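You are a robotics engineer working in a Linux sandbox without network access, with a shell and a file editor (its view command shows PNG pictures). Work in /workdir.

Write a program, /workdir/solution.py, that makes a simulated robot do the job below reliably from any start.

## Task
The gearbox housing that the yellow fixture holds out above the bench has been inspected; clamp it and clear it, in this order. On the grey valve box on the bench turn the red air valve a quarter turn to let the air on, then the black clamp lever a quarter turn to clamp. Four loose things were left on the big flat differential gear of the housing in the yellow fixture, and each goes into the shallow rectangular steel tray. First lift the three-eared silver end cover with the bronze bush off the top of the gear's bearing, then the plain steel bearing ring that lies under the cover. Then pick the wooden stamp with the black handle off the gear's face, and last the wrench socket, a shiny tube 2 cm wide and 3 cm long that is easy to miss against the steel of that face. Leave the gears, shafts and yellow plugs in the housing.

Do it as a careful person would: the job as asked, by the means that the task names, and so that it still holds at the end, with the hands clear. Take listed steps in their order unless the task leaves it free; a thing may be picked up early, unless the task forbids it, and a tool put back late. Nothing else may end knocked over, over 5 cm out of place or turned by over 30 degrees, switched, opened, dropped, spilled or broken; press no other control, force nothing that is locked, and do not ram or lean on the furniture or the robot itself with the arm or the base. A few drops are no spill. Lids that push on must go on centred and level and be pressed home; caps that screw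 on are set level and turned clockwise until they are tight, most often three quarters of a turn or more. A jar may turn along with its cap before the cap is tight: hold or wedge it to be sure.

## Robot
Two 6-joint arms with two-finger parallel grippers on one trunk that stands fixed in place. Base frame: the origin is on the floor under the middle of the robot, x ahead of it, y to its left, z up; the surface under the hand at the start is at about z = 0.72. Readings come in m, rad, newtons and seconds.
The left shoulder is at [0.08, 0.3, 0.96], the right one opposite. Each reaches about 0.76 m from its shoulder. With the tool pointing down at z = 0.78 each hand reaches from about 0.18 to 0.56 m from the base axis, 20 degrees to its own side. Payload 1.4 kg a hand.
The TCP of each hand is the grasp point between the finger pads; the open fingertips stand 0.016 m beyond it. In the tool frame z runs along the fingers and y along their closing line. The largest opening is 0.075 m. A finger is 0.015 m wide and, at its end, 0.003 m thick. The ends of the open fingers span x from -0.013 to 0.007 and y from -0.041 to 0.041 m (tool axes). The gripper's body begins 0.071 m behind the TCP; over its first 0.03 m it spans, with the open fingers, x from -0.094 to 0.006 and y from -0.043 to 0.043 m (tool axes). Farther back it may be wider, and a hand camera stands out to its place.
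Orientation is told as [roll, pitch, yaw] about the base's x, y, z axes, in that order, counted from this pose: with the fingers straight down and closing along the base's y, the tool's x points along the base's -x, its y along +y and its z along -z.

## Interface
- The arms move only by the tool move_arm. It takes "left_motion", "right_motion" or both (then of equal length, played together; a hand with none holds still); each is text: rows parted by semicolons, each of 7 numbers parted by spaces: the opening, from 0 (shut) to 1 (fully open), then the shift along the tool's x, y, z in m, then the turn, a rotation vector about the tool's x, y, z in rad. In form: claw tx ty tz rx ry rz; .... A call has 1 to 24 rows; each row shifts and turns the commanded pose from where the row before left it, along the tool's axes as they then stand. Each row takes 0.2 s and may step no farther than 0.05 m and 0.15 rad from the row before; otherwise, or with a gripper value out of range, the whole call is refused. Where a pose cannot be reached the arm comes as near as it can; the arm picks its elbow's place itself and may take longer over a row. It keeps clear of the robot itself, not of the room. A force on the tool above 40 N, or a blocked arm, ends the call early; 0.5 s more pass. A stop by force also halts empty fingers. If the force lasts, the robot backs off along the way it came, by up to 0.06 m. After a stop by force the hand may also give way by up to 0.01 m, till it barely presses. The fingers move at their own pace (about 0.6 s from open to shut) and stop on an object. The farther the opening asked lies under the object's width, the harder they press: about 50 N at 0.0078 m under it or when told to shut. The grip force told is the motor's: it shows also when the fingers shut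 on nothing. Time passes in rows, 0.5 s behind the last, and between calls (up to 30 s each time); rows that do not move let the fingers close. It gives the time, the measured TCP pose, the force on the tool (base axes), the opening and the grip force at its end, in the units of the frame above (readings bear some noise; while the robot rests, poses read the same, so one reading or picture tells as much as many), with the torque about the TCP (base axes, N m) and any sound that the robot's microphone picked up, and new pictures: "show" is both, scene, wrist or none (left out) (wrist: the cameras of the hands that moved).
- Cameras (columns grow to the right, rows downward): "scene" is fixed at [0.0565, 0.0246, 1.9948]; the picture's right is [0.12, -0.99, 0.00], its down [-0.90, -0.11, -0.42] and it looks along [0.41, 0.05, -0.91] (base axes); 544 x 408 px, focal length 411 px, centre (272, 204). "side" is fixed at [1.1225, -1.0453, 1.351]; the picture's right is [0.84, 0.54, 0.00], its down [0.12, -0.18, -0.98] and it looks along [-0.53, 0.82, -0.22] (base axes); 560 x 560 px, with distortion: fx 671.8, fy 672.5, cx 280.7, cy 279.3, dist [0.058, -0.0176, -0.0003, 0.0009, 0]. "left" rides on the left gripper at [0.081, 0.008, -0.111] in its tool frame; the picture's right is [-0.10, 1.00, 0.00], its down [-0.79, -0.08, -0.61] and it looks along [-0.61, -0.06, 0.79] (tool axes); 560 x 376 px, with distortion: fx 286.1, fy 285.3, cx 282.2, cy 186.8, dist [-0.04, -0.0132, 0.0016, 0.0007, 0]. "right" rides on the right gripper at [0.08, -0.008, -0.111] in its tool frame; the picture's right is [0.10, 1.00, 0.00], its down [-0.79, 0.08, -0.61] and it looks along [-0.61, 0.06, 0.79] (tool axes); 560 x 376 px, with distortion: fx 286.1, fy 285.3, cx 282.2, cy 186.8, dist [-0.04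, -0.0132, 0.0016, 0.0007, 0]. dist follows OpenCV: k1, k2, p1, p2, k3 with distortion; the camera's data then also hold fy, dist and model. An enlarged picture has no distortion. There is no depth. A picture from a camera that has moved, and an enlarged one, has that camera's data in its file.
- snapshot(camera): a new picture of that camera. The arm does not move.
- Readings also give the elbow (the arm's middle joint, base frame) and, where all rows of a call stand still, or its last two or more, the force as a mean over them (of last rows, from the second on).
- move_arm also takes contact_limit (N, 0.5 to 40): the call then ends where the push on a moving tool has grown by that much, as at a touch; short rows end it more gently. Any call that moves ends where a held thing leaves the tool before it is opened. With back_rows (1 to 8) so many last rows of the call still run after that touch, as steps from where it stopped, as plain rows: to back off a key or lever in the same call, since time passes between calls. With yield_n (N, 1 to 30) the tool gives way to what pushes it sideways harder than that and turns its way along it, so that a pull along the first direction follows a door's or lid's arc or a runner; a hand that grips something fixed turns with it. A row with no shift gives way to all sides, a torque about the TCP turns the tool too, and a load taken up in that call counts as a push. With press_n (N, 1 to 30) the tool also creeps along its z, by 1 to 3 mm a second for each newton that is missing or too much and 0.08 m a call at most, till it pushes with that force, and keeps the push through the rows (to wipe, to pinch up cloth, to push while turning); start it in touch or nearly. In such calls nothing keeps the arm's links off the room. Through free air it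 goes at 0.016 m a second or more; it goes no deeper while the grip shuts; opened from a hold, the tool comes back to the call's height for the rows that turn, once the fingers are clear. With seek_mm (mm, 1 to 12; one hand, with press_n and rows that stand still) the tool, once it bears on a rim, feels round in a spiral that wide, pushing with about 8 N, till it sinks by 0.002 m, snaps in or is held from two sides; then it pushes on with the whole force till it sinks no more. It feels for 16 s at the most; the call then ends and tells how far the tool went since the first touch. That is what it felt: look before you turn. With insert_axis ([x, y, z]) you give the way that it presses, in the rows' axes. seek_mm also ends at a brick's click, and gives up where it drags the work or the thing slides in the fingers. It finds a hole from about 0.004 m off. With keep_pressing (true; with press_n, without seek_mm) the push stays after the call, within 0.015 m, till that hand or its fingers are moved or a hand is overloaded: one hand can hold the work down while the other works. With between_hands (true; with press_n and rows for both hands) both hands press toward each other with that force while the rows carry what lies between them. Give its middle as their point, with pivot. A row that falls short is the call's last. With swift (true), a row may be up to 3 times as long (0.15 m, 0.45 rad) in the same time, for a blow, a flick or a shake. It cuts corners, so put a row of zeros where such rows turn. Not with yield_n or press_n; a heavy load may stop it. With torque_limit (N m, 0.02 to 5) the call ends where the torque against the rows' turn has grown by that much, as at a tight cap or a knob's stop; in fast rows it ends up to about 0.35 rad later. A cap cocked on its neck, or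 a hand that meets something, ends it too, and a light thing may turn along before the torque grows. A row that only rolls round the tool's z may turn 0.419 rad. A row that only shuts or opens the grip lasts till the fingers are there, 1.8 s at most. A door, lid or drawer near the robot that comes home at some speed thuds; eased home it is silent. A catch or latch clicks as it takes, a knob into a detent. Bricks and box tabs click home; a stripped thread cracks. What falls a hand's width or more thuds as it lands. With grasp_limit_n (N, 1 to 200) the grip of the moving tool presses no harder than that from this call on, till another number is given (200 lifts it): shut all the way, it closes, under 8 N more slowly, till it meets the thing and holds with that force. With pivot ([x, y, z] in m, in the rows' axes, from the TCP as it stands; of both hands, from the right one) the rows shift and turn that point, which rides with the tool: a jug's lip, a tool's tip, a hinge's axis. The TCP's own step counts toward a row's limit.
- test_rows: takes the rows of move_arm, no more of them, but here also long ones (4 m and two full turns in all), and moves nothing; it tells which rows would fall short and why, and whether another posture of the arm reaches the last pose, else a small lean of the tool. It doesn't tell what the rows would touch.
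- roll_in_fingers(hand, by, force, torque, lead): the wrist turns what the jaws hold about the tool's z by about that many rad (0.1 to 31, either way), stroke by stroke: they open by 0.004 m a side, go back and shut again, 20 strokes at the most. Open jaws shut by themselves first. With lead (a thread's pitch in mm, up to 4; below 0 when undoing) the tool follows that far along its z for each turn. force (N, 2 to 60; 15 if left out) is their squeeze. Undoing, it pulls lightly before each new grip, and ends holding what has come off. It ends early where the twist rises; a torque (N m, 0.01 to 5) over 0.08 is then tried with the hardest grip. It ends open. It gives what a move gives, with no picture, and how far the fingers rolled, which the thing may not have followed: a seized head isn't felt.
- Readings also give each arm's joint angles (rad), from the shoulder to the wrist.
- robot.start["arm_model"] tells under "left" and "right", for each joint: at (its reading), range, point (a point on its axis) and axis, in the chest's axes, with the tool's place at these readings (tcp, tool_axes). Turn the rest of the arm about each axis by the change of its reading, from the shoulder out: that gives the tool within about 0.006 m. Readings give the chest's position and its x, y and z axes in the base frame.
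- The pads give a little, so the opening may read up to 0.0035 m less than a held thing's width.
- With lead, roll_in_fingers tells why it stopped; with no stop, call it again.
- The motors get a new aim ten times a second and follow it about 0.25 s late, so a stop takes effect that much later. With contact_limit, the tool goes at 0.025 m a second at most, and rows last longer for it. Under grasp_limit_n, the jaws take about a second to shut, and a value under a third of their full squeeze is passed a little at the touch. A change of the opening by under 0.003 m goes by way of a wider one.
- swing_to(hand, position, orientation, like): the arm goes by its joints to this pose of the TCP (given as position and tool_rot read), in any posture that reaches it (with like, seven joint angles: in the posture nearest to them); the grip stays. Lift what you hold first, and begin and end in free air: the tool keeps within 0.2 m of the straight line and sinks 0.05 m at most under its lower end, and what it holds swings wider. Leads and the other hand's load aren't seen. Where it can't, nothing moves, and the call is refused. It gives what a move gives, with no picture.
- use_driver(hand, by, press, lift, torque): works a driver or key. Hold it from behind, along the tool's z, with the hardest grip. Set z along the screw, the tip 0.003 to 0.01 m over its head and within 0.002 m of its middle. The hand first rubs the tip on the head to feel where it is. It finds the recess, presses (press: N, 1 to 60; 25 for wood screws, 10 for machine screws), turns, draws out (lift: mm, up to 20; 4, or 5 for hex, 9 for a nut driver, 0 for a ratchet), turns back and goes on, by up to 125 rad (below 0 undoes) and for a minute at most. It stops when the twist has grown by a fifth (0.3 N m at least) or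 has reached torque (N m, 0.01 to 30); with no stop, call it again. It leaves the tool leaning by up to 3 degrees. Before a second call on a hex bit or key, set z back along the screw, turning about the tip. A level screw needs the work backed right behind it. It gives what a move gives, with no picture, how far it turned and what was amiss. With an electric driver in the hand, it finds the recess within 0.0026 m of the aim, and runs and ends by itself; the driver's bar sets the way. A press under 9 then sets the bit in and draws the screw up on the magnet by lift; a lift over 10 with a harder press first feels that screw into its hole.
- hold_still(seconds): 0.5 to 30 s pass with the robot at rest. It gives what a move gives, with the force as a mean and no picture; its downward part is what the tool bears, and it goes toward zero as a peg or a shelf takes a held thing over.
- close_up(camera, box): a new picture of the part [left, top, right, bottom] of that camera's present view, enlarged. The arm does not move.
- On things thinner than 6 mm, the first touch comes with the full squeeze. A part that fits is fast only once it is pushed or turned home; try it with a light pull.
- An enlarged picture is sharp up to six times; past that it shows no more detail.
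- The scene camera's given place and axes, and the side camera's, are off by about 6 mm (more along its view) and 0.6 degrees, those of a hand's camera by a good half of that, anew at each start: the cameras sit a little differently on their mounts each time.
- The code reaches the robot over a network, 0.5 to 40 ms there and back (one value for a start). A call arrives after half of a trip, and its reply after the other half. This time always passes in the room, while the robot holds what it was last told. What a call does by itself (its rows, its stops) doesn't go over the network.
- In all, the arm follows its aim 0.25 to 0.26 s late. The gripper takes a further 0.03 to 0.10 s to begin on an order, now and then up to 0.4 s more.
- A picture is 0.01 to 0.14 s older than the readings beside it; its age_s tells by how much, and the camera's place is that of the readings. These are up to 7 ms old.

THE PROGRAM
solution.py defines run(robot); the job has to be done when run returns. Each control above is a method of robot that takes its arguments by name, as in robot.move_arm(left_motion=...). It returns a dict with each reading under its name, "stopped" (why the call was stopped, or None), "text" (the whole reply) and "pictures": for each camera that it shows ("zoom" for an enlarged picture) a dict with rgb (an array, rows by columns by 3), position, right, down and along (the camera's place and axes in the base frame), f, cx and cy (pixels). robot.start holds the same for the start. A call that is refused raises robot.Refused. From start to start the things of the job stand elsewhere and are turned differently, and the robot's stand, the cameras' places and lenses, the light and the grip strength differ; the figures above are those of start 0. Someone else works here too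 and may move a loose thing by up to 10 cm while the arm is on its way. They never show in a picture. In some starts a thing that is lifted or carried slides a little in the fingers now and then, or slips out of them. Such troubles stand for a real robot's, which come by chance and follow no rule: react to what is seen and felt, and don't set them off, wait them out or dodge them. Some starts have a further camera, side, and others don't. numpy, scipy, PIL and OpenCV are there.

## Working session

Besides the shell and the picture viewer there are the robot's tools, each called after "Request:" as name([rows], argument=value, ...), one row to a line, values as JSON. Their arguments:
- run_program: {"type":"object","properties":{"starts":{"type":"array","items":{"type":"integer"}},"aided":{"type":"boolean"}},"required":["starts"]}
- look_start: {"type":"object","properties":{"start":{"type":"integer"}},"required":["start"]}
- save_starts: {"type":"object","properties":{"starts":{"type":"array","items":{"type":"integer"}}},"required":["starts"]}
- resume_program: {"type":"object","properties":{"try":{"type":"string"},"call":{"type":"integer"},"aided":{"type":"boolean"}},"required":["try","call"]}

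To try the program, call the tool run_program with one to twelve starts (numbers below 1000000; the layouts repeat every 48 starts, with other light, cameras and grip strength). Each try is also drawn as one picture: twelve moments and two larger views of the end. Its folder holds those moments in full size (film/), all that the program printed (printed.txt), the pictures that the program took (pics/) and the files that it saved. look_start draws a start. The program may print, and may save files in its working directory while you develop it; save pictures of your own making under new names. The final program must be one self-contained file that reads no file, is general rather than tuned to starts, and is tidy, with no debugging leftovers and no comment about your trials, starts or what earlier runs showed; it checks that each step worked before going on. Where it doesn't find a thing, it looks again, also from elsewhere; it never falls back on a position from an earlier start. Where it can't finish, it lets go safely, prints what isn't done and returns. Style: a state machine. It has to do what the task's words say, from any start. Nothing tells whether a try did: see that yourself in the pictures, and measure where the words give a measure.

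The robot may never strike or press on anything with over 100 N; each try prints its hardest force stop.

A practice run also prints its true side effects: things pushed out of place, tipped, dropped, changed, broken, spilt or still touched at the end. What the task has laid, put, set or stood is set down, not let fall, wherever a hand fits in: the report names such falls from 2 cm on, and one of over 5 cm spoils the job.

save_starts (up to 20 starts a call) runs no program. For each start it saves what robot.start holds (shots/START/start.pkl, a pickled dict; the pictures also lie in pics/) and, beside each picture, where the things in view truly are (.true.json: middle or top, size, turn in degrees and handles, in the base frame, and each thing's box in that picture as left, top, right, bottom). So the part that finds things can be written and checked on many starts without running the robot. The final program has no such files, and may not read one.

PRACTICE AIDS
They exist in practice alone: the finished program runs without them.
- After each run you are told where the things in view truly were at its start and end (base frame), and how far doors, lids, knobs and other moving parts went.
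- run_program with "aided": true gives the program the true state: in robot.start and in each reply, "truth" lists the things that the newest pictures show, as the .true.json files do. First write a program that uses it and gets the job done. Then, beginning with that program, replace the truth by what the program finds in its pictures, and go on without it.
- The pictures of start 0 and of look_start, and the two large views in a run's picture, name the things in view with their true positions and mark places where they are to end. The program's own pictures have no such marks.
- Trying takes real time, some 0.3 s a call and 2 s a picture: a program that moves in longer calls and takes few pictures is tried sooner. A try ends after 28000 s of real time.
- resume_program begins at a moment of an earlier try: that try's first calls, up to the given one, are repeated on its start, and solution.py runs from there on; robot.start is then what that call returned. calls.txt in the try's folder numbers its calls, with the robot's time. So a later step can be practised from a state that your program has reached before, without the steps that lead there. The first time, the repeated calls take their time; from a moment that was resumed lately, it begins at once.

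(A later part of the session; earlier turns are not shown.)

Request:
run_program(starts=[3009,52,68,93,3026,3038,3039,3043], aided=true)

```text
start 3009: the program ran to its end; ended at 516 s after 294 calls; force stops 1, the hardest at 40 N; side effects: none; picture: runs/056_start3009/film.png
truly, at the start (base frame, m): red air valve middle [0.63, -0.146, 0.794], turned to 0.0 degrees (shut 0.0, open 90.0); black clamp lever middle [0.646, -0.255, 0.794], turned to 90.0 degrees (shut 0.0, open 90.0); bearing end cover middle [0.68, 0.246, 1.227], turned -90.0 degrees; steel drip tray middle [0.382, -0.171, 0.732], turned -75.0 degrees; bearing outer ring middle [0.677, 0.249, 1.209], turned -90.0 degrees; inspection stamp middle [0.608, 0.208, 1.195], turned -59.0 degrees; socket middle [0.615, 0.29, 1.175], turned -90.0 degrees; taper roller bearing middle [0.61, 0.31, 0.735], turned -90.0 degrees; taper roller bearing middle [0.61, 0.23, 0.735], turned -60.0 degrees; taper roller bearing middle [0.61, 0.15, 0.735], turned -30.0 degrees; blue parts tray middle [0.66, 0.19, 0.729], turned -90.0 degrees; taper roller bearing middle [0.61, 0.07, 0.735], turned 0.0 degrees; differential gear middle [0.677, 0.249, 1.111], turned -39.0 degrees; plugs drawer middle [0.436, -0.07, 0.597], slid to 0.0 (shut 0.0, open 0.36); bolts drawer middle [0.436, -0.57, 0.597], slid to 0.0 (shut 0.0, open 0.36); short-pinion output shaft middle [0.732, 0.135, 1.082], turned -22.0 degrees
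truly, at the end (base frame, m): red air valve middle [0.646, -0.13, 0.794], turned to 90.0 degrees (shut 0.0, open 90.0); black clamp lever middle [0.63, -0.271, 0.794], turned to -0.0 degrees (shut 0.0, open 90.0); bearing end cover middle [0.429, -0.179, 0.734], turned -123.0 degrees; steel drip tray middle [0.382, -0.171, 0.732], turned -75.0 degrees; bearing outer ring middle [0.334, -0.159, 0.732], turned -145.0 degrees; inspection stamp middle [0.329, -0.221, 0.758], turned -99.0 degrees; socket middle [0.422, -0.102, 0.738], turned -131.0 degrees; differential gear middle [0.677, 0.249, 1.111], turned -39.0 degrees; taper roller bearing middle [0.61, 0.23, 0.735], turned -60.0 degrees; taper roller bearing middle [0.61, 0.31, 0.735], turned -90.0 degrees; taper roller bearing middle [0.61, 0.15, 0.735], turned -30.0 degrees; short-pinion output shaft middle [0.732, 0.135, 1.082], turned -22.0 degrees; blue parts tray middle [0.66, 0.19, 0.729], turned -90.0 degrees; taper roller bearing middle [0.61, 0.07, 0.735], turned 0.0 degrees; gearbox housing middle [0.756, 0.218, 1.061], turned -39.0 degrees; wide-gear output shaft middle [0.808, 0.261, 1.079], turned -5.0 degrees
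truly, parts that move: red air valve turns from 0 (shut) to 90 (open) degrees: 0 at the start, 0 to 90 on the way, 90 at the end; black clamp lever turns from 0 (shut) to 90 (open) degrees: 90 at the start, -0 to 90 on the way, -0 at the end; plugs drawer slides from 0 (shut) to 360 (open) mm: 0 at the start, 0 to 0 on the way, 0 at the end; bolts drawer slides from 0 (shut) to 360 (open) mm: 0 at the start, 0 to 0 on the way, 0 at the end; gauge plunger slides from 0 (shut) to 37 (open) mm: -0 at the start, -0 to -0 on the way, -0 at the end; gauge lifting lever turns from 0 (shut) to 60 (open) degrees: -0 at the start, -0 to -0 on the way, -0 at the end; bronze bush slides from 0 (shut) to 11 (open) mm: 0 at the start, 0 to 0 on the way, 0 at the end; yellow clamp jaw slides from -3 (shut) to 40 (open) mm: 0.7 at the start, 0.7 to 0.7 on the way, 0.7 at the end
Setback: the fingers did not get the bearing ring.
Setback: the left arm stopped in row 4 (left hand): the force on the tool passed its limit at 40 N (the readings are from after the stop); the commanded pose is now the measured one.
All done.
[515.6] END real 830

start 52: the program ran to its end; ended at 459 s after 266 calls; force stops 0; side effects: none; picture: runs/056_start52/film.png
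truly, at the start (base frame, m): red air valve middle [0.63, -0.096, 0.794], turned to 0.0 degrees (shut 0.0, open 90.0); black clamp lever middle [0.646, -0.205, 0.794], turned to 90.0 degrees (shut 0.0, open 90.0); bearing end cover middle [0.68, 0.296, 1.227], turned -90.0 degrees; steel drip tray middle [0.426, -0.122, 0.732], turned -46.0 degrees; bearing outer ring middle [0.677, 0.299, 1.209], turned -90.0 degrees; inspection stamp middle [0.608, 0.258, 1.195], turned -59.0 degrees; socket middle [0.615, 0.34, 1.175], turned -90.0 degrees; taper roller bearing middle [0.61, 0.28, 0.735], turned -60.0 degrees; taper roller bearing middle [0.61, 0.36, 0.735], turned -90.0 degrees; taper roller bearing middle [0.61, 0.2, 0.735], turned -30.0 degrees; blue parts tray middle [0.66, 0.24, 0.729], turned -90.0 degrees; taper roller bearing middle [0.61, 0.12, 0.735], turned 0.0 degrees; differential gear middle [0.677, 0.299, 1.111], turned -39.0 degrees; bolts drawer middle [0.436, -0.52, 0.597], slid to 0.0 (shut 0.0, open 0.36); gauge power key middle [0.678, -0.58, 0.855], slid to -0.0 (shut 0.0, open 0.002); short-pinion output shaft middle [0.732, 0.185, 1.082], turned -22.0 degrees
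truly, at the end (base frame, m): red air valve middle [0.646, -0.08, 0.794], turned to 90.0 degrees (shut 0.0, open 90.0); black clamp lever middle [0.63, -0.221, 0.794], turned to -0.0 degrees (shut 0.0, open 90.0); bearing end cover middle [0.435, -0.152, 0.734], turned -121.0 degrees; steel drip tray middle [0.426, -0.122, 0.732], turned -46.0 degrees; bearing outer ring middle [0.425, -0.063, 0.732], turned -105.0 degrees; inspection stamp middle [0.598, 0.232, 1.193], turned -49.0 degrees; socket middle [0.615, 0.34, 1.175], turned -90.0 degrees; bolts drawer middle [0.436, -0.52, 0.597], slid to 0.0 (shut 0.0, open 0.36); gauge power key middle [0.678, -0.58, 0.855], slid to -0.0 (shut 0.0, open 0.002)
truly, parts that move: red air valve turns from 0 (shut) to 90 (open) degrees: 0 at the start, 0 to 90 on the way, 90 at the end; black clamp lever turns from 0 (shut) to 90 (open) degrees: 90 at the start, -0 to 90 on the way, -0 at the end; bolts drawer slides from 0 (shut) to 360 (open) mm: 0 at the start, 0 to 0 on the way, 0 at the end; gauge power key slides from 0 (shut) to 2 (open) mm: -0 at the start, -0 to -0 on the way, -0 at the end; plugs drawer slides from 0 (shut) to 360 (open) mm: 0 at the start, 0 to 0 on the way, 0 at the end; gauge plunger slides from 0 (shut) to 37 (open) mm: -0 at the start, -0 to -0 on the way, -0 at the end; gauge lifting lever turns from 0 (shut) to 60 (open) degrees: -0 at the start, -0 to -0 on the way, -0 at the end; bronze bush slides from 0 (shut) to 11 (open) mm: 0 at the start, 0 to 0 on the way, 0 at the end
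Setback: the fingers did not get the bearing ring.
Not done: the stamp, the socket.
[457.9] END real 805

start 68: the program ran to its end; ended at 470 s after 260 calls; force stops 0; side effects: none; picture: runs/056_start68/film.png
truly, at the start (base frame, m): red air valve middle [0.63, -0.096, 0.794], turned to 0.0 degrees (shut 0.0, open 90.0); black clamp lever middle [0.646, -0.205, 0.794], turned to 90.0 degrees (shut 0.0, open 90.0); bearing end cover middle [0.68, 0.296, 1.227], turned -90.0 degrees; steel drip tray middle [0.389, -0.117, 0.732], turned 1.0 degrees; bearing outer ring middle [0.677, 0.299, 1.209], turned -90.0 degrees; inspection stamp middle [0.608, 0.258, 1.195], turned -59.0 degrees; socket middle [0.615, 0.34, 1.175], turned -90.0 degrees; taper roller bearing middle [0.61, 0.28, 0.735], turned -60.0 degrees; taper roller bearing middle [0.61, 0.36, 0.735], turned -90.0 degrees; taper roller bearing middle [0.61, 0.2, 0.735], turned -30.0 degrees; blue parts tray middle [0.66, 0.24, 0.729], turned -90.0 degrees; taper roller bearing middle [0.61, 0.12, 0.735], turned 0.0 degrees; bolts drawer middle [0.436, -0.52, 0.597], slid to 0.0 (shut 0.0, open 0.36); differential gear middle [0.677, 0.299, 1.111], turned -39.0 degrees; gauge power key middle [0.678, -0.58, 0.855], slid to -0.0 (shut 0.0, open 0.002); plugs drawer middle [0.436, -0.02, 0.597], slid to 0.0 (shut 0.0, open 0.36)
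truly, at the end (base frame, m): red air valve middle [0.646, -0.08, 0.794], turned to 90.0 degrees (shut 0.0, open 90.0); black clamp lever middle [0.63, -0.221, 0.794], turned to -0.0 degrees (shut 0.0, open 90.0); bearing end cover middle [0.387, -0.164, 0.734], turned -111.0 degrees; steel drip tray middle [0.385, -0.122, 0.732], turned 1.0 degrees; bearing outer ring middle [0.351, -0.079, 0.732], turned -108.0 degrees; inspection stamp middle [0.418, -0.061, 0.758], turned -82.0 degrees; socket middle [0.322, -0.2, 0.738], turned -127.0 degrees; differential gear middle [0.677, 0.299, 1.111], turned -39.0 degrees; taper roller bearing middle [0.61, 0.28, 0.735], turned -60.0 degrees; taper roller bearing middle [0.61, 0.36, 0.735], turned -90.0 degrees; taper roller bearing middle [0.61, 0.2, 0.735], turned -30.0 degrees; short-pinion output shaft middle [0.732, 0.185, 1.082], turned -22.0 degrees; blue parts tray middle [0.66, 0.24, 0.729], turned -90.0 degrees; taper roller bearing middle [0.61, 0.12, 0.735], turned 0.0 degrees; gearbox housing middle [0.756, 0.268, 1.061], turned -39.0 degrees; wide-gear output shaft middle [0.808, 0.311, 1.079], turned -5.0 degrees
truly, parts that move: red air valve turns from 0 (shut) to 90 (open) degrees: 0 at the start, 0 to 90 on the way, 90 at the end; black clamp lever turns from 0 (shut) to 90 (open) degrees: 90 at the start, -0 to 90 on the way, -0 at the end; bolts drawer slides from 0 (shut) to 360 (open) mm: 0 at the start, 0 to 0 on the way, 0 at the end; gauge power key slides from 0 (shut) to 2 (open) mm: -0 at the start, -0 to -0 on the way, -0 at the end; plugs drawer slides from 0 (shut) to 360 (open) mm: 0 at the start, 0 to 0 on the way, 0 at the end; gauge plunger slides from 0 (shut) to 37 (open) mm: -0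 at the start, -0 to -0 on the way, -0 at the end; gauge lifting lever turns from 0 (shut) to 60 (open) degrees: -0 at the start, -0 to -0 on the way, -0 at the end; bronze bush slides from 0 (shut) to 11 (open) mm: 0 at the start, 0 to 0 on the way, 0 at the end
All done.
[469.6] END real 794

start 93: the program ran to its end; ended at 473 s after 266 calls; force stops 0; side effects: none; picture: runs/056_start93/film.png
truly, at the start (base frame, m): red air valve middle [0.63, -0.096, 0.794], turned to 0.0 degrees (shut 0.0, open 90.0); black clamp lever middle [0.646, -0.205, 0.794], turned to 90.0 degrees (shut 0.0, open 90.0); bearing end cover middle [0.68, 0.296, 1.227], turned -90.0 degrees; steel drip tray middle [0.381, -0.051, 0.732], turned 77.0 degrees; bearing outer ring middle [0.677, 0.299, 1.209], turned -90.0 degrees; inspection stamp middle [0.608, 0.258, 1.195], turned -59.0 degrees; socket middle [0.615, 0.34, 1.175], turned -90.0 degrees; taper roller bearing middle [0.61, 0.28, 0.735], turned -60.0 degrees; taper roller bearing middle [0.61, 0.36, 0.735], turned -90.0 degrees; taper roller bearing middle [0.61, 0.2, 0.735], turned -30.0 degrees; blue parts tray middle [0.66, 0.24, 0.729], turned -90.0 degrees; taper roller bearing middle [0.61, 0.12, 0.735], turned 0.0 degrees; differential gear middle [0.677, 0.299, 1.111], turned -39.0 degrees; gauge power key middle [0.678, -0.58, 0.855], slid to -0.0 (shut 0.0, open 0.002); plugs drawer middle [0.436, -0.02, 0.597], slid to 0.0 (shut 0.0, open 0.36); short-pinion output shaft middle [0.732, 0.185, 1.082], turned -22.0 degrees
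truly, at the end (base frame, m): red air valve middle [0.646, -0.08, 0.794], turned to 90.0 degrees (shut 0.0, open 90.0); black clamp lever middle [0.63, -0.221, 0.794], turned to -0.0 degrees (shut 0.0, open 90.0); bearing end cover middle [0.42, -0.081, 0.734], turned -136.0 degrees; steel drip tray middle [0.381, -0.051, 0.732], turned 77.0 degrees; bearing outer ring middle [0.349, -0.015, 0.732], turned -166.0 degrees; inspection stamp middle [0.323, -0.077, 0.758], turned -92.0 degrees; socket middle [0.447, -0.021, 0.738], turned -154.0 degrees; differential gear middle [0.677, 0.299, 1.111], turned -39.0 degrees; taper roller bearing middle [0.61, 0.28, 0.735], turned -60.0 degrees; taper roller bearing middle [0.61, 0.36, 0.735], turned -90.0 degrees; taper roller bearing middle [0.61, 0.2, 0.735], turned -30.0 degrees; short-pinion output shaft middle [0.732, 0.185, 1.082], turned -22.0 degrees; taper roller bearing middle [0.61, 0.12, 0.735], turned 0.0 degrees; blue parts tray middle [0.66, 0.24, 0.729], turned -90.0 degrees; gearbox housing middle [0.756, 0.268, 1.061], turned -39.0 degrees; wide-gear output shaft middle [0.808, 0.311, 1.079], turned -5.0 degrees
truly, parts that move: red air valve turns from 0 (shut) to 90 (open) degrees: 0 at the start, 0 to 90 on the way, 90 at the end; black clamp lever turns from 0 (shut) to 90 (open) degrees: 90 at the start, -0 to 90 on the way, -0 at the end; gauge power key slides from 0 (shut) to 2 (open) mm: -0 at the start, -0 to -0 on the way, -0 at the end; plugs drawer slides from 0 (shut) to 360 (open) mm: 0 at the start, 0 to 0 on the way, 0 at the end; gauge plunger slides from 0 (shut) to 37 (open) mm: -0 at the start, -0 to -0 on the way, -0 at the end; gauge lifting lever turns from 0 (shut) to 60 (open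) degrees: -0 at the start, -0 to -0 on the way, -0 at the end; bronze bush slides from 0 (shut) to 11 (open) mm: 0 at the start, 0 to 0 on the way, 0 at the end; bolts drawer slides from 0 (shut) to 360 (open) mm: 0 at the start, 0 to 0 on the way, 0 at the end
All done.
[473.0] END real 803

start 3026: the program ran to its end; ended at 416 s after 240 calls; force stops 0; side effects: none; picture: runs/056_start3026/film.png
truly, at the start (base frame, m): red air valve middle [0.63, -0.146, 0.794], turned to 0.0 degrees (shut 0.0, open 90.0); black clamp lever middle [0.646, -0.255, 0.794], turned to 90.0 degrees (shut 0.0, open 90.0); bearing end cover middle [0.68, 0.246, 1.227], turned -90.0 degrees; steel drip tray middle [0.371, -0.115, 0.732], turned 87.0 degrees; bearing outer ring middle [0.677, 0.249, 1.209], turned -90.0 degrees; inspection stamp middle [0.608, 0.208, 1.195], turned -59.0 degrees; socket middle [0.615, 0.29, 1.175], turned -90.0 degrees; taper roller bearing middle [0.61, 0.31, 0.735], turned -90.0 degrees; taper roller bearing middle [0.61, 0.23, 0.735], turned -60.0 degrees; taper roller bearing middle [0.61, 0.15, 0.735], turned -30.0 degrees; blue parts tray middle [0.66, 0.19, 0.729], turned -90.0 degrees; taper roller bearing middle [0.61, 0.07, 0.735], turned 0.0 degrees; differential gear middle [0.677, 0.249, 1.111], turned -39.0 degrees; plugs drawer middle [0.436, -0.07, 0.597], slid to 0.0 (shut 0.0, open 0.36); bolts drawer middle [0.436, -0.57, 0.597], slid to 0.0 (shut 0.0, open 0.36); short-pinion output shaft middle [0.732, 0.135, 1.082], turned -22.0 degrees
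truly, at the end (base frame, m): red air valve middle [0.646, -0.13, 0.794], turned to 90.0 degrees (shut 0.0, open 90.0); black clamp lever middle [0.63, -0.271, 0.794], turned to -0.0 degrees (shut 0.0, open 90.0); bearing end cover middle [0.41, -0.139, 0.734], turned -128.0 degrees; steel drip tray middle [0.371, -0.115, 0.732], turned 87.0 degrees; bearing outer ring middle [0.33, -0.093, 0.732], turned -126.0 degrees; inspection stamp middle [0.304, -0.149, 0.758], turned -120.0 degrees; socket middle [0.439, -0.059, 0.738], turned -143.0 degrees; differential gear middle [0.677, 0.249, 1.111], turned -39.0 degrees; taper roller bearing middle [0.61, 0.31, 0.735], turned -90.0 degrees; taper roller bearing middle [0.61, 0.23, 0.735], turned -60.0 degrees; taper roller bearing middle [0.61, 0.15, 0.735], turned -30.0 degrees; short-pinion output shaft middle [0.732, 0.135, 1.082], turned -22.0 degrees; blue parts tray middle [0.66, 0.19, 0.729], turned -90.0 degrees; taper roller bearing middle [0.61, 0.07, 0.735], turned 0.0 degrees; gearbox housing middle [0.756, 0.218, 1.061], turned -39.0 degrees; wide-gear output shaft middle [0.808, 0.261, 1.079], turned -5.0 degrees
truly, parts that move: red air valve turns from 0 (shut) to 90 (open) degrees: 0 at the start, 0 to 90 on the way, 90 at the end; black clamp lever turns from 0 (shut) to 90 (open) degrees: 90 at the start, -0 to 90 on the way, -0 at the end; plugs drawer slides from 0 (shut) to 360 (open) mm: 0 at the start, 0 to 0 on the way, 0 at the end; bolts drawer slides from 0 (shut) to 360 (open) mm: 0 at the start, 0 to 0 on the way, 0 at the end; gauge plunger slides from 0 (shut) to 37 (open) mm: -0 at the start, -0 to -0 on the way, -0 at the end; gauge lifting lever turns from 0 (shut) to 60 (open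) degrees: -0 at the start, -0 to -0 on the way, -0 at the end; bronze bush slides from 0 (shut) to 11 (open) mm: 0 at the start, 0 to 0 on the way, 0 at the end; yellow clamp jaw slides from -3 (shut) to 40 (open) mm: 0.7 at the start, 0.7 to 0.7 on the way, 0.7 at the end
Setback: the left hand does not recognise what is before it.
All done.
[415.6] END real 667

start 3038: the program ran to its end; ended at 471 s after 275 calls; force stops 0; side effects: none; picture: runs/056_start3038/film.png
truly, at the start (base frame, m): red air valve middle [0.63, -0.146, 0.794], turned to 0.0 degrees (shut 0.0, open 90.0); black clamp lever middle [0.646, -0.255, 0.794], turned to 90.0 degrees (shut 0.0, open 90.0); bearing end cover middle [0.68, 0.246, 1.227], turned -90.0 degrees; steel drip tray middle [0.384, -0.053, 0.732], turned -93.0 degrees; bearing outer ring middle [0.677, 0.249, 1.209], turned -90.0 degrees; inspection stamp middle [0.608, 0.208, 1.195], turned -59.0 degrees; socket middle [0.615, 0.29, 1.175], turned -90.0 degrees; taper roller bearing middle [0.61, 0.31, 0.735], turned -90.0 degrees; taper roller bearing middle [0.61, 0.23, 0.735], turned -60.0 degrees; taper roller bearing middle [0.61, 0.15, 0.735], turned -30.0 degrees; blue parts tray middle [0.66, 0.19, 0.729], turned -90.0 degrees; taper roller bearing middle [0.61, 0.07, 0.735], turned 0.0 degrees; plugs drawer middle [0.436, -0.07, 0.597], slid to 0.0 (shut 0.0, open 0.36); differential gear middle [0.677, 0.249, 1.111], turned -39.0 degrees; bolts drawer middle [0.436, -0.57, 0.597], slid to 0.0 (shut 0.0, open 0.36); short-pinion output shaft middle [0.732, 0.135, 1.082], turned -22.0 degrees
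truly, at the end (base frame, m): red air valve middle [0.646, -0.13, 0.794], turned to 90.0 degrees (shut 0.0, open 90.0); black clamp lever middle [0.63, -0.271, 0.794], turned to -0.0 degrees (shut 0.0, open 90.0); bearing end cover middle [0.427, -0.068, 0.734], turned -124.0 degrees; steel drip tray middle [0.387, -0.057, 0.732], turned -92.0 degrees; bearing outer ring middle [0.341, -0.026, 0.732], turned 147.0 degrees; inspection stamp middle [0.329, -0.09, 0.758], turned -113.0 degrees; socket middle [0.432, 0.009, 0.738], turned -155.0 degrees; differential gear middle [0.677, 0.249, 1.111], turned -39.0 degrees; taper roller bearing middle [0.61, 0.23, 0.735], turned -60.0 degrees; taper roller bearing middle [0.61, 0.31, 0.735], turned -90.0 degrees; taper roller bearing middle [0.61, 0.15, 0.735], turned -30.0 degrees; short-pinion output shaft middle [0.732, 0.135, 1.082], turned -22.0 degrees; blue parts tray middle [0.66, 0.19, 0.729], turned -90.0 degrees; taper roller bearing middle [0.61, 0.07, 0.735], turned 0.0 degrees; gearbox housing middle [0.756, 0.218, 1.061], turned -39.0 degrees; wide-gear output shaft middle [0.808, 0.261, 1.079], turned -5.0 degrees
truly, parts that move: red air valve turns from 0 (shut) to 90 (open) degrees: 0 at the start, 0 to 90 on the way, 90 at the end; black clamp lever turns from 0 (shut) to 90 (open) degrees: 90 at the start, 0 to 90 on the way, -0 at the end; plugs drawer slides from 0 (shut) to 360 (open) mm: 0 at the start, 0 to 0 on the way, 0 at the end; bolts drawer slides from 0 (shut) to 360 (open) mm: 0 at the start, 0 to 0 on the way, 0 at the end; gauge plunger slides from 0 (shut) to 37 (open) mm: -0 at the start, -0 to -0 on the way, -0 at the end; gauge lifting lever turns from 0 (shut) to 60 (open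) degrees: -0 at the start, -0 to -0 on the way, -0 at the end; bronze bush slides from 0 (shut) to 11 (open) mm: 0 at the start, 0 to 0 on the way, 0 at the end; yellow clamp jaw slides from -3 (shut) to 40 (open) mm: 0.7 at the start, 0.7 to 0.7 on the way, 0.7 at the end
Setback: the left arm stopped in row 20 (left hand): the held thing left the tool; the commanded pose is now the measured one.
All done.
[470.8] END real 721

start 3039: the program ran to its end; ended at 541 s after 304 calls; force stops 0; side effects: none; picture: runs/056_start3039/film.png
truly, at the start (base frame, m): red air valve middle [0.63, -0.096, 0.794], turned to 0.0 degrees (shut 0.0, open 90.0); black clamp lever middle [0.646, -0.205, 0.794], turned to 90.0 degrees (shut 0.0, open 90.0); bearing end cover middle [0.68, 0.296, 1.227], turned -90.0 degrees; steel drip tray middle [0.373, 0.033, 0.732], turned 17.0 degrees; bearing outer ring middle [0.677, 0.299, 1.209], turned -90.0 degrees; inspection stamp middle [0.608, 0.258, 1.195], turned -59.0 degrees; socket middle [0.615, 0.34, 1.175], turned -90.0 degrees; taper roller bearing middle [0.61, 0.28, 0.735], turned -60.0 degrees; taper roller bearing middle [0.61, 0.36, 0.735], turned -90.0 degrees; taper roller bearing middle [0.61, 0.2, 0.735], turned -30.0 degrees; blue parts tray middle [0.66, 0.24, 0.729], turned -90.0 degrees; taper roller bearing middle [0.61, 0.12, 0.735], turned 0.0 degrees; bolts drawer middle [0.436, -0.52, 0.597], slid to 0.0 (shut 0.0, open 0.36); differential gear middle [0.677, 0.299, 1.111], turned -39.0 degrees; gauge power key middle [0.678, -0.58, 0.855], slid to -0.0 (shut 0.0, open 0.002); plugs drawer middle [0.436, -0.02, 0.597], slid to 0.0 (shut 0.0, open 0.36)
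truly, at the end (base frame, m): red air valve middle [0.646, -0.08, 0.794], turned to 90.0 degrees (shut 0.0, open 90.0); black clamp lever middle [0.63, -0.221, 0.794], turned to -0.0 degrees (shut 0.0, open 90.0); bearing end cover middle [0.405, -0.002, 0.734], turned -133.0 degrees; steel drip tray middle [0.373, 0.033, 0.732], turned 17.0 degrees; bearing outer ring middle [0.338, 0.064, 0.732], turned 177.0 degrees; inspection stamp middle [0.405, 0.105, 0.758], turned -101.0 degrees; socket middle [0.359, -0.05, 0.738], turned -133.0 degrees; differential gear middle [0.677, 0.299, 1.111], turned -39.0 degrees; taper roller bearing middle [0.61, 0.28, 0.735], turned -60.0 degrees; taper roller bearing middle [0.61, 0.36, 0.735], turned -90.0 degrees; taper roller bearing middle [0.61, 0.2, 0.735], turned -30.0 degrees; short-pinion output shaft middle [0.732, 0.185, 1.082], turned -22.0 degrees; taper roller bearing middle [0.61, 0.12, 0.735], turned 0.0 degrees; blue parts tray middle [0.66, 0.24, 0.729], turned -90.0 degrees; bronze bush middle [0.405, -0.002, 0.745], slid to 0.0 (shut 0.0, open 0.011); gearbox housing middle [0.756, 0.268, 1.061], turned -39.0 degrees
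truly, parts that move: red air valve turns from 0 (shut) to 90 (open) degrees: 0 at the start, 0 to 90 on the way, 90 at the end; black clamp lever turns from 0 (shut) to 90 (open) degrees: 90 at the start, -0 to 90 on the way, -0 at the end; bolts drawer slides from 0 (shut) to 360 (open) mm: 0 at the start, 0 to 0 on the way, 0 at the end; gauge power key slides from 0 (shut) to 2 (open) mm: -0 at the start, -0 to -0 on the way, -0 at the end; plugs drawer slides from 0 (shut) to 360 (open) mm: 0 at the start, 0 to 0 on the way, 0 at the end; gauge plunger slides from 0 (shut) to 37 (open) mm: -0 at the start, -0 to -0 on the way, -0 at the end; gauge lifting lever turns from 0 (shut) to 60 (open) degrees: -0 at the start, -0 to -0 on the way, -0 at the end; bronze bush slides from 0 (shut) to 11 (open) mm: 0 at the start, 0 to 0 on the way, 0 at the end
Setback: the left hand does not recognise what is before it.
Setback: the left arm stopped in row 22 (left hand): the held thing left the tool; the commanded pose is now the measured one.
Setback: the left arm stopped in row 24 (left hand): the held thing left the tool; the commanded pose is now the measured one.
All done.
[541.1] END real 825

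start 3043: the program ran to its end; ended at 270 s after 165 calls; force stops 0; side effects: none; picture: runs/056_start3043/film.png
truly, at the start (base frame, m): red air valve middle [0.343, -0.548, 0.794], turned to 0.0 degrees (shut 0.0, open 90.0); black clamp lever middle [0.276, -0.637, 0.794], turned to 90.0 degrees (shut 0.0, open 90.0); bearing end cover middle [0.655, -0.307, 1.227], turned -135.0 degrees; steel drip tray middle [0.247, -0.301, 0.732], turned -41.0 degrees; bearing outer ring middle [0.654, -0.303, 1.209], turned -135.0 degrees; inspection stamp middle [0.577, -0.282, 1.195], turned -104.0 degrees; socket middle [0.64, -0.23, 1.175], turned -135.0 degrees; plugs drawer middle [0.259, -0.358, 0.597], slid to 0.0 (shut 0.0, open 0.36); taper roller bearing middle [0.481, -0.382, 0.735], turned -45.0 degrees; short-pinion output shaft middle [0.59, 0.365, 1.314], turned -95.0 degrees; gearbox housing middle [0.676, 0.366, 1.294], turned -112.0 degrees; input shaft middle [0.656, 0.277, 1.357], turned -61.0 degrees
truly, at the end (base frame, m): red air valve middle [0.365, -0.548, 0.794], turned to 90.0 degrees (shut 0.0, open 90.0); black clamp lever middle [0.254, -0.637, 0.794], turned to -0.0 degrees (shut 0.0, open 90.0); bearing end cover middle [0.285, -0.281, 0.734], turned -55.0 degrees; steel drip tray middle [0.247, -0.3, 0.732], turned -41.0 degrees; bearing outer ring middle [0.628, -0.299, 1.2], turned -130.0 degrees; inspection stamp middle [0.577, -0.282, 1.195], turned -104.0 degrees; socket middle [0.64, -0.23, 1.175], turned -135.0 degrees; short-pinion output shaft middle [0.59, 0.365, 1.314], turned -95.0 degrees; gearbox housing middle [0.676, 0.366, 1.294], turned -112.0 degrees; input shaft middle [0.656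, 0.277, 1.357], turned -61.0 degrees
truly, parts that move: red air valve turns from 0 (shut) to 90 (open) degrees: 0 at the start, 0 to 90 on the way, 90 at the end; black clamp lever turns from 0 (shut) to 90 (open) degrees: 90 at the start, -0 to 90 on the way, -0 at the end; plugs drawer slides from 0 (shut) to 360 (open) mm: 0 at the start, 0 to 0 on the way, 0 at the end; bronze bush slides from 0 (shut) to 11 (open) mm: 0 at the start, 0 to 0 on the way, 0 at the end; yellow clamp jaw slides from -3 (shut) to 40 (open) mm: 0.7 at the start, 0.7 to 0.7 on the way, 0.7 at the end
Setback: the right arm stopped in row 7 (right hand): the held thing left the tool; the commanded pose is now the measured one.
Not done: the bearing ring, the stamp, the socket.
[268.3] END real 541
```

```bash
cd /workdir; grep -n "TROUBLE\|STOP" runs/056_*/log.txt | cut -c1-170; echo; grep -h "plan_grip\|STATE close_in\|  aim\|jaws 0.0" runs/056_start3009/log.txt | cut -c1-190 | head -50
```

```text
runs/056_start3009/log.txt:146:[157.7]   STOP stopped in row 4 (left hand): the held thing left the tool; the commanded pose is now the measured one
runs/056_start3009/log.txt:214:[274.8] TROUBLE the fingers did not get the bearing ring
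runs/056_start3009/log.txt:246:[324.2]   STOP stopped in row 4 (left hand): the force on the tool passed its limit at 40 N (the readings are from after the stop); the com
runs/056_start3009/log.txt:247:[324.2] TROUBLE the left arm stopped in row 4 (left hand): the force on the tool passed its limit at 40 N (the readings are from after the 
runs/056_start3026/log.txt:99:[ 95.3] TROUBLE the left hand does not recognise what is before it
runs/056_start3038/log.txt:193:[223.4]   STOP stopped in row 20 (left hand): the held thing left the tool; the commanded pose is now the measured one
runs/056_start3038/log.txt:194:[223.4] TROUBLE the left arm stopped in row 20 (left hand): the held thing left the tool; the commanded pose is now the measured one
runs/056_start3039/log.txt:99:[ 98.2] TROUBLE the left hand does not recognise what is before it
runs/056_start3039/log.txt:138:[147.3]   STOP stopped in row 22 (left hand): the held thing left the tool; the commanded pose is now the measured one
runs/056_start3039/log.txt:139:[147.3] TROUBLE the left arm stopped in row 22 (left hand): the held thing left the tool; the commanded pose is now the measured one
runs/056_start3039/log.txt:233:[300.7]   STOP stopped in row 24 (left hand): the held thing left the tool; the commanded pose is now the measured one
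runs/056_start3039/log.txt:234:[300.7] TROUBLE the left arm stopped in row 24 (left hand): the held thing left the tool; the commanded pose is now the measured one
runs/056_start3043/log.txt:185:[238.1]   STOP stopped in row 7 (right hand): the held thing left the tool; the commanded pose is now the measured one
runs/056_start3043/log.txt:186:[238.1] TROUBLE the right arm stopped in row 7 (right hand): the held thing left the tool; the commanded pose is now the measured one
runs/056_start52/log.txt:126:[133.7]   STOP stopped in row 14 (left hand): the arm was blocked; the commanded pose is now the measured one
runs/056_start52/log.txt:242:[333.7] TROUBLE the fingers did not get the bearing ring
runs/056_start52/log.txt:244:[335.8]   STOP rm can: row 8 (row 8: the arm is stretched; short by 0.008 m and 0.017 rad)

[110.1]   plan_grip end cover slide 0 [ 663.1  248.8 1246.6] heading -14 dip 4 merit 14.7 room 14.4 gap 4.5 q [0.02, 0.67, 0.6, 0.46, 1.36, 0.01]
[120.5]   plan_grip end cover slide 0 [ 663.   248.9 1246.3] heading -14 dip 3 merit 11.2 room 13.3 gap 2.2 q [0.03, 0.69, 0.57, 0.45, 1.36, 0.02]
[120.5] STATE close_in end cover real 190
[125.0]   aim [ 646.7  253.  1256.7] from [ 0.6 -0.4 -6.8] to [-0.2 -0.4  0.2] dip 2.0 F [-4.6 -0.2 -2. ]
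[127.2]   aim [ 663.   248.9 1246.3] from [ 1.6  0.2 -9.6] to [-0.3 -0.6 -1.7] dip 2.5 F [0.  0.1 0.7]
[128.6]   jaws 0.0 0.0283 F [ 0.  -0.1  0.9]
[175.4]   plan_grip stamp slide 24 [ 597.6  210.  1211.7] heading -16 dip 12 merit 25.1 room 17.2 gap 41.0 q [0.12, 0.39, 1.04, 0.46, 1.44, -0.01]
[215.4]   plan_grip stamp slide 24 [ 597.6  210.1 1211.7] heading -18 dip 12 merit 25.0 room 16.8 gap 39.4 q [0.11, 0.41, 1.01, 0.46, 1.4, -0.01]
[215.4] STATE close_in bearing ring real 428
[223.7]   aim [ 582.5  215.  1221.8] from [ 0.2  1.3 -3.3] to [-0.6 -0.3 -0.2] dip 10.8 F [-1.7  0.7  0. ]
[226.9]   aim [ 597.6  210.1 1211.7] from [-0.4 -1.1 -3.5] to [ 0.  0. -1.] dip 11.9 F [-2.4  1.1 -0.8]
[228.3]   jaws 0.0 0.0227 F [0.3 0.2 0.8]
[237.6]   aim [ 619.6  184.3 1212.8] from [ 0.4 -0.2 -2.8] to [ 0.3  0.3 -2.1] dip 11.5 F [ 3.1 -0.5  4. ]
[247.5]   plan_grip bearing ring slide 0 [ 663.5  250.6 1208.2] heading -14 dip 8 merit 18.6 room 7.7 gap 4.3 q [0.03, 0.7, 0.62, 0.5, 1.39, -0.01]
[263.3]   plan_grip bearing ring slide 0 [ 663.5  250.6 1208.2] heading -14 dip 8 merit 19.2 room 7.7 gap 4.3 q [0.04, 0.69, 0.66, 0.44, 1.38, -0.0]
[263.3] STATE close_in bearing ring real 500
[268.5]   aim [ 647.7  254.5 1218.4] from [-0.8  0.6 -3.5] to [-1.5  1.1  1.5] dip 6.8 F [-2.3  0.2 -0.6]
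[274.8]   aim [ 663.5  250.6 1208.2] from [-2.6 -3.7 -8.3] to [-2.2  3.9  9.4] dip 9.0 F [-0.1  0.4 -0.2]
[284.6]   plan_grip bearing ring slide 0 [ 661.5  248.2 1208.2] heading -17 dip 8 merit 14.0 room 5.6 gap 4.8 q [0.02, 0.71, 0.62, 0.49, 1.32, -0.02]
[308.8]   plan_grip bearing ring slide 0 [ 661.4  248.  1208.2] heading -15 dip 8 merit 14.1 room 5.6 gap 5.2 q [0.03, 0.7, 0.62, 0.51, 1.37, -0.01]
[308.8] STATE close_in bearing ring real 571
[313.7]   aim [ 645.7  252.3 1218.4] from [0.7 0.  4. ] to [-1.4  0.3 -1.5] dip 6.5 F [-5.2  0.9 -3.4]
[319.8]   aim [ 661.4  248.  1208.2] from [-2.3 -2.6 -6.2] to [-6.4  3.5  4.1] dip 7.2 F [-1.2  0.9 -1.6]
[321.1]   jaws 0.0 0.0653 F [-2.9  1.5 -0.5]
[325.4]   jaws 0.0 0.0653 F [-11.    0.   -0.4]
[370.6]   plan_grip stamp slide 0 [ 616.5  180.3 1212.2] heading -13 dip 14 merit 25.8 room 24.9 gap 38.1 q [0.21, 0.58, 0.71, 0.62, 1.58, -0.01]
[390.6]   plan_grip stamp slide 0 [ 616.5  180.3 1212.2] heading -13 dip 14 merit 25.7 room 24.9 gap 38.1 q [0.2, 0.6, 0.67, 0.65, 1.56, -0.01]
[390.6] STATE close_in stamp real 678
[395.4]   aim [ 601.1  183.7 1222.2] from [ 1.3  0.3 -0.2] to [ 1.3  0.3 -0.2] dip 13.1 F [-3.3  0.  -0.1]
[397.7]   aim [ 616.5  180.3 1212.2] from [-2.7  0.5 -5.8] to [-2.1  0.3  0.4] dip 13.6 F [-0.6 -0.3 -0.3]
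[399.2]   jaws 0.0 0.0224 F [-3.7  0.4 -0.1]
[444.8]   plan_grip socket slide 0 [ 606.7  293.1 1182.7] heading -34 dip 16 merit 23.6 room 5.1 gap 13.2 q [-0.16, 0.63, 0.68, 0.73, 0.87, -0.24]
[465.3]   plan_grip socket slide 0 [ 606.7  293.1 1182.7] heading -34 dip 16 merit 23.5 room 5.1 gap 13.2 q [-0.15, 0.64, 0.66, 0.75, 0.87, -0.24]
[465.3] STATE close_in socket real 767
[471.1]   aim [ 593.7  301.8 1192.6] from [-1.4 -2.   1.8] to [-2.7  2.2  3.6] dip 14.6 F [-9.1 -2.1 -7.6]
[474.1]   aim [ 606.7  293.1 1182.7] from [ 1.   2.7 -5.4] to [-0.6 -0.8 -0.8] dip 15.6 F [0.9 0.4 1.2]
[475.5]   jaws 0.0 0.02 F [0.2 0.  1.1]
```

```bash
cd /workdir; sed -n '/STATE view_gear bearing ring/,$p' runs/056_start3043/log.txt | cut -c1-200 | head -70
```

```text
[172.3] STATE view_gear bearing ring real 270
[178.0]   move [ 415.5 -310.5 1270. ] dip 30 miss [-1.5  0.3 -0.7] lag [ 1.4  0.5 -0.2] w 75.1 elbow 0.894
[178.0]   seek bearing outer ring [30] at [ 645.3 -304.4 1201. ] yaw 0 moved [-0.2  1.3  0. ] e 0.80 t 0.00
[178.0]   seek inspection stamp [31] at [ 567.2 -283.4 1161. ] yaw 76 moved [-0.  0.  0.] e 0.62 t 0.28
[178.0]   odd_spot [ 623.5 -234.7 1161. ] 2.28
[178.0]   register gear 32 e 0.39 off [ -7.9   0.6 -11.5] [0.7 3.6 3.2] change [ 0.7 -0.6  1.5] [ 0.2 -0.7 -0.1] q [-0.5  0.  -0.1  3.6  0.5  2.8] [1.6 2.5 0.5]
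[182.2]   move [ 541.7 -306.8 1271.7] dip 16 miss [3.8 0.4 0.8] lag [5.  1.  0.5] w 75.1 elbow 0.953
[182.2]   register gear 33 e 0.49 off [ -5.2  -1.  -14.1] [1.3 3.6 2.7] change [-0.2 -0.3 -1. ] [ 0.5 -0.  -0.4] q [-0.6 -0.  -0.   3.5  0.9  2.3] [ 1.4  4.8 -0.5]
[182.2] STATE choose_grip bearing ring real 285
[182.2]   plan_grip bearing ring slide 0 [ 640.5 -304.  1211.1] heading -5 dip 20 merit 14.6 room 2.0 gap 7.3 q [0.02, 0.63, 0.49, 0.74, 1.64, -0.01]
[182.2] STATE approach bearing ring real 417
[214.4]   move [ 560.7 -297.5 1272.6] dip 20 miss [-3.7 -0.9 -0.1] lag [1.6 0.1 0.2] w 75.1 elbow 0.534
[215.9]   move [ 585.6 -299.5 1233.1] dip 20 miss [-0.9 -1.6  4.2] lag [ 0.6 -1.6  4.6] w 75.1 elbow 0.812
[215.9]   register gear 34 e 0.40 off [ -7.1  -0.4 -15. ] [1.1 3.8 2.5] change [-1.   1.6 -1.5] [-0.5  0.3  0.3] q [-0.5  0.1  0.   3.8  0.5  2.7] [ 0.4  4.1 -0.3]
[215.9]   seek bearing outer ring [35] at [ 647.1 -305.9 1201. ] yaw 0 moved [ 1.9 -1.4  0. ] e 0.36 t 0.00
[221.6]   move [ 606.3 -299.9 1224.2] dip 18 miss [ 4.1  1.1 -8.5] lag [ 5.  -0.3 -4.2] w 75.1 elbow 0.841
[221.6]   register gear 36 e 0.44 off [ -6.4  -2.4 -14.9] [1.2 3.6 2.8] change [-0.3 -1.8  0.5] [ 0.2 -0.2  0.5] q [-0.7  0.1  0.   3.6  0.5  3.1] [-0.2  3.3 -0.5]
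[221.6]   seek bearing outer ring [37] at [ 648.4 -306.6 1201. ] yaw 0 moved [ 3.1 -2.1  0. ] e 0.54 t 0.00
[221.6]   plan_grip bearing ring slide 0 [ 640.1 -303.8 1210.6] heading -7 dip 18 merit 15.2 room 0.4 gap 3.7 q [0.03, 0.55, 0.67, 0.61, 1.69, -0.01]
[221.6] STATE close_in bearing ring real 454
[227.2]   move [ 624.8 -302.  1220.5] dip 17 miss [ 1.6 -0.  -3.7] lag [ 6.  -0.2 -6.5] w 75.1 elbow 0.803
[228.2]   aim [ 624.8 -302.  1220.5] from [ 1.6 -0.  -3.7] to [ 0.3 -0.2  1.6] dip 17.1 F [-0.3 -0.1  0. ]
[229.6]   move [ 642.7 -304.1 1215.5] dip 17 miss [ 1.2 -1.6 -1.7] lag [ 4.7 -1.8 -5.4] w 75.1 elbow 0.672
[230.5]   aim [ 640.1 -303.8 1210.6] from [-1.3 -1.3 -6.6] to [ 0.5 -0.9 -1.8] dip 17.6 F [-5.8 -0.6 -4.2]
[231.9]   jaws 0.0 0.068 F [-0.1 -0.4  1.2]
[231.9] STATE lift bearing ring real 461
[233.5]   move [ 632.8 -303.3 1235.4] dip 17 miss [-0.2  0.6 12.9] lag [ 2.6 -0.6  5.7] w 68.0 elbow 0.49
[234.8]   move [ 632.8 -303.3 1235.4] dip 17 miss [-4.7  0.1 15.9] lag [-2.6 -0.5 21.7] w 68.0 elbow 0.473
[236.2]   move [ 632.8 -303.3 1235.4] dip 17 miss [-0.9  0.3  1.3] lag [-3.3 -0.1 22.9] w 67.6 elbow 0.518
[238.1]   STOP stopped in row 7 (right hand): the held thing left the tool; the commanded pose is now the measured one
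[238.1] TROUBLE the right arm stopped in row 7 (right hand): the held thing left the tool; the commanded pose is now the measured one
[238.1] STATE recover bearing ring real 468
[239.2]   jaws 0.0 0.0001 F [-4.3 -0.1 -3.6]
[242.4]   move [ 478.  -284.3 1337.1] dip 14 miss [-7.3  0.6  7.1] lag [-7.5  0.5  7.2] w 0.1 elbow 0.55
[242.4] STATE search bearing ring real 470
[243.9]   move [ 415.5 -310.5 1270. ] dip 30 miss [ 1.7 -0.5 -4.3] lag [-5.7  0.   2.8] w 0.1 elbow 0.82
[243.9]     TRUTH bearing outer ring [ 628. -299. 1200.] -130.0 tilt 41 [1.163, 1.237]
[243.9]   seek steel drip tray [] at [ 233.5 -298.2  720. ] yaw -40 moved [3.2 1.1 0. ] e 0.39 t 0.00
[243.9]   seek steel drip tray [38] at [ 230.3 -299.3  720. ] yaw -41 moved [-3.2 -1.   0. ] e 0.59 t 0.00
[243.9]   changes 39 0
[247.2]   move [ 365.5 -138.4 1270. ] dip 30 miss [3.2 1.9 3.1] lag [-2.6  2.   6. ] w 0.1 elbow 0.92
[247.2]   seek steel drip tray [] at [ 233.  -297.8  720. ] yaw -40 moved [2.6 1.5 0. ] e 0.55 t 0.00
[247.2]   seek steel drip tray [40] at [ 229.8 -298.9  720. ] yaw -41 moved [-3.1 -1.1  0. ] e 0.57 t 0.00
[247.2]   changes 41 0
[250.3]   move [ 262.  -30. 1270.] dip 30 miss [-0.  -0.5 -5.6] lag [-2.6  1.6  0.3] w 0.1 elbow 0.874
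[250.3]   seek steel drip tray [] at [ 233.  -298.4  720. ] yaw -41 moved [3.1 0.5 0. ] e 0.55 t 0.00
[250.3]   seek steel drip tray [42] at [ 229.9 -298.8  720. ] yaw -41 moved [-3.1 -0.4  0. ] e 0.57 t 0.00
[250.3]   changes 43 0
[250.3]   recognise bearing outer ring 44 spot [ 645.5 -305.7 1161. ] foot [ 612.1 -297.3 1160.1] tilt 2 e 0.33
[250.3] STATE view_gear bearing ring real 500
[257.8]   move [ 415.5 -310.5 1270. ] dip 30 miss [ 1.8 -3.5  3.9] lag [-0.7 -2.   4.1] w 74.8 elbow 0.901
[257.8]   seek bearing outer ring [45] at [ 642.2 -306.7 1201. ] yaw 0 moved [-3.  -2.3  0. ] e 0.29 t 0.00
[257.8]   seek bearing outer ring [46] at [ 642.2 -306.7 1201. ] yaw 0 moved [-3.  -2.3  0. ] e 0.29 t 0.00
[257.8]   seek inspection stamp [47] at [ 567.4 -283.4 1161. ] yaw 76 moved [0.2 0.  0. ] e 0.61 t 0.27
[257.8]   odd_spot [ 623.5 -234.7 1161. ] 2.27
[257.8]   register gear 48 e 0.41 off [ -8.8   1.4 -11.8] [0.6 3.4 3.4] change [0.8 0.9 1.2] [-0.2 -0.3 -0.4] q [-0.7  0.1  0.   3.3  0.3  2.8] [-0.5  4.1 -0.1]
[257.8]   seek bearing outer ring [49] at [ 653.5 -293.6 1201. ] yaw 0 moved [ 8.2 10.8  0. ] e 0.29 t 0.00
[257.8]   seek bearing outer ring [50] at [ 653.5 -293.6 1201. ] yaw 0 moved [ 8.2 10.8  0. ] e 0.29 t 0.00
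[257.8] STATE search bearing ring real 518
[257.8]   seek steel drip tray [] at [ 232.6 -299.2  720. ] yaw -40 moved [ 2.7 -0.4  0. ] e 0.35 t 0.00
[257.8]   seek steel drip tray [51] at [ 230.4 -299.3  720. ] yaw -41 moved [-2.2 -0.   0. ] e 0.51 t 0.00
[257.8]   changes 52 0
[265.2]   move [ 365.5 -138.4 1270. ] dip 30 miss [-2.   3.2 -1.7] lag [-2.7  1.5  2.2] w 74.8 elbow 0.895
[265.2]   seek steel drip tray [] at [ 232.8 -297.9  720. ] yaw -40 moved [2.4 1.4 0. ] e 0.56 t 0.00
[265.2]   seek steel drip tray [53] at [ 229.1 -298.2  720. ] yaw -41 moved [-3.7 -0.3  0. ] e 0.60 t 0.00
[265.2]   changes 54 0
[268.3]   move [ 262.  -30. 1270.] dip 30 miss [-1.2  0.1 -1.4] lag [-3.9  1.5  0.8] w 74.8 elbow 0.909
[268.3]   seek steel drip tray [] at [ 232.9 -298.4  720. ] yaw -41 moved [ 3.8 -0.2  0. ] e 0.55 t 0.00
[268.3]   seek steel drip tray [55] at [ 230.4 -299.3  720. ] yaw -41 moved [-2.5 -0.8  0. ] e 0.62 t 0.00
[268.3]   changes 56 0
```

```bash
cd /workdir; ls; wc -l src/*; ls runs | tail -20
```

```text
__pycache__
dev
exp
mk.sh
pics
runs
shots
solution.py
src
start0
  209 src/10_geometry.py
   66 src/20_shapes.py
  232 src/30_vision.py
  269 src/40_arm.py
  206 src/50_cell.py
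  233 src/60_ways.py
  403 src/70_job.py
 1618 total
051_start3008
051_start3009
051_start3010
051_start3011
051_start3012
051_start3013
051_start3014
051_start3015
052_start3009
053_start3009
054_start3009
055_start3009
056_start3009
056_start3026
056_start3038
056_start3039
056_start3043
056_start52
056_start68
056_start93
```

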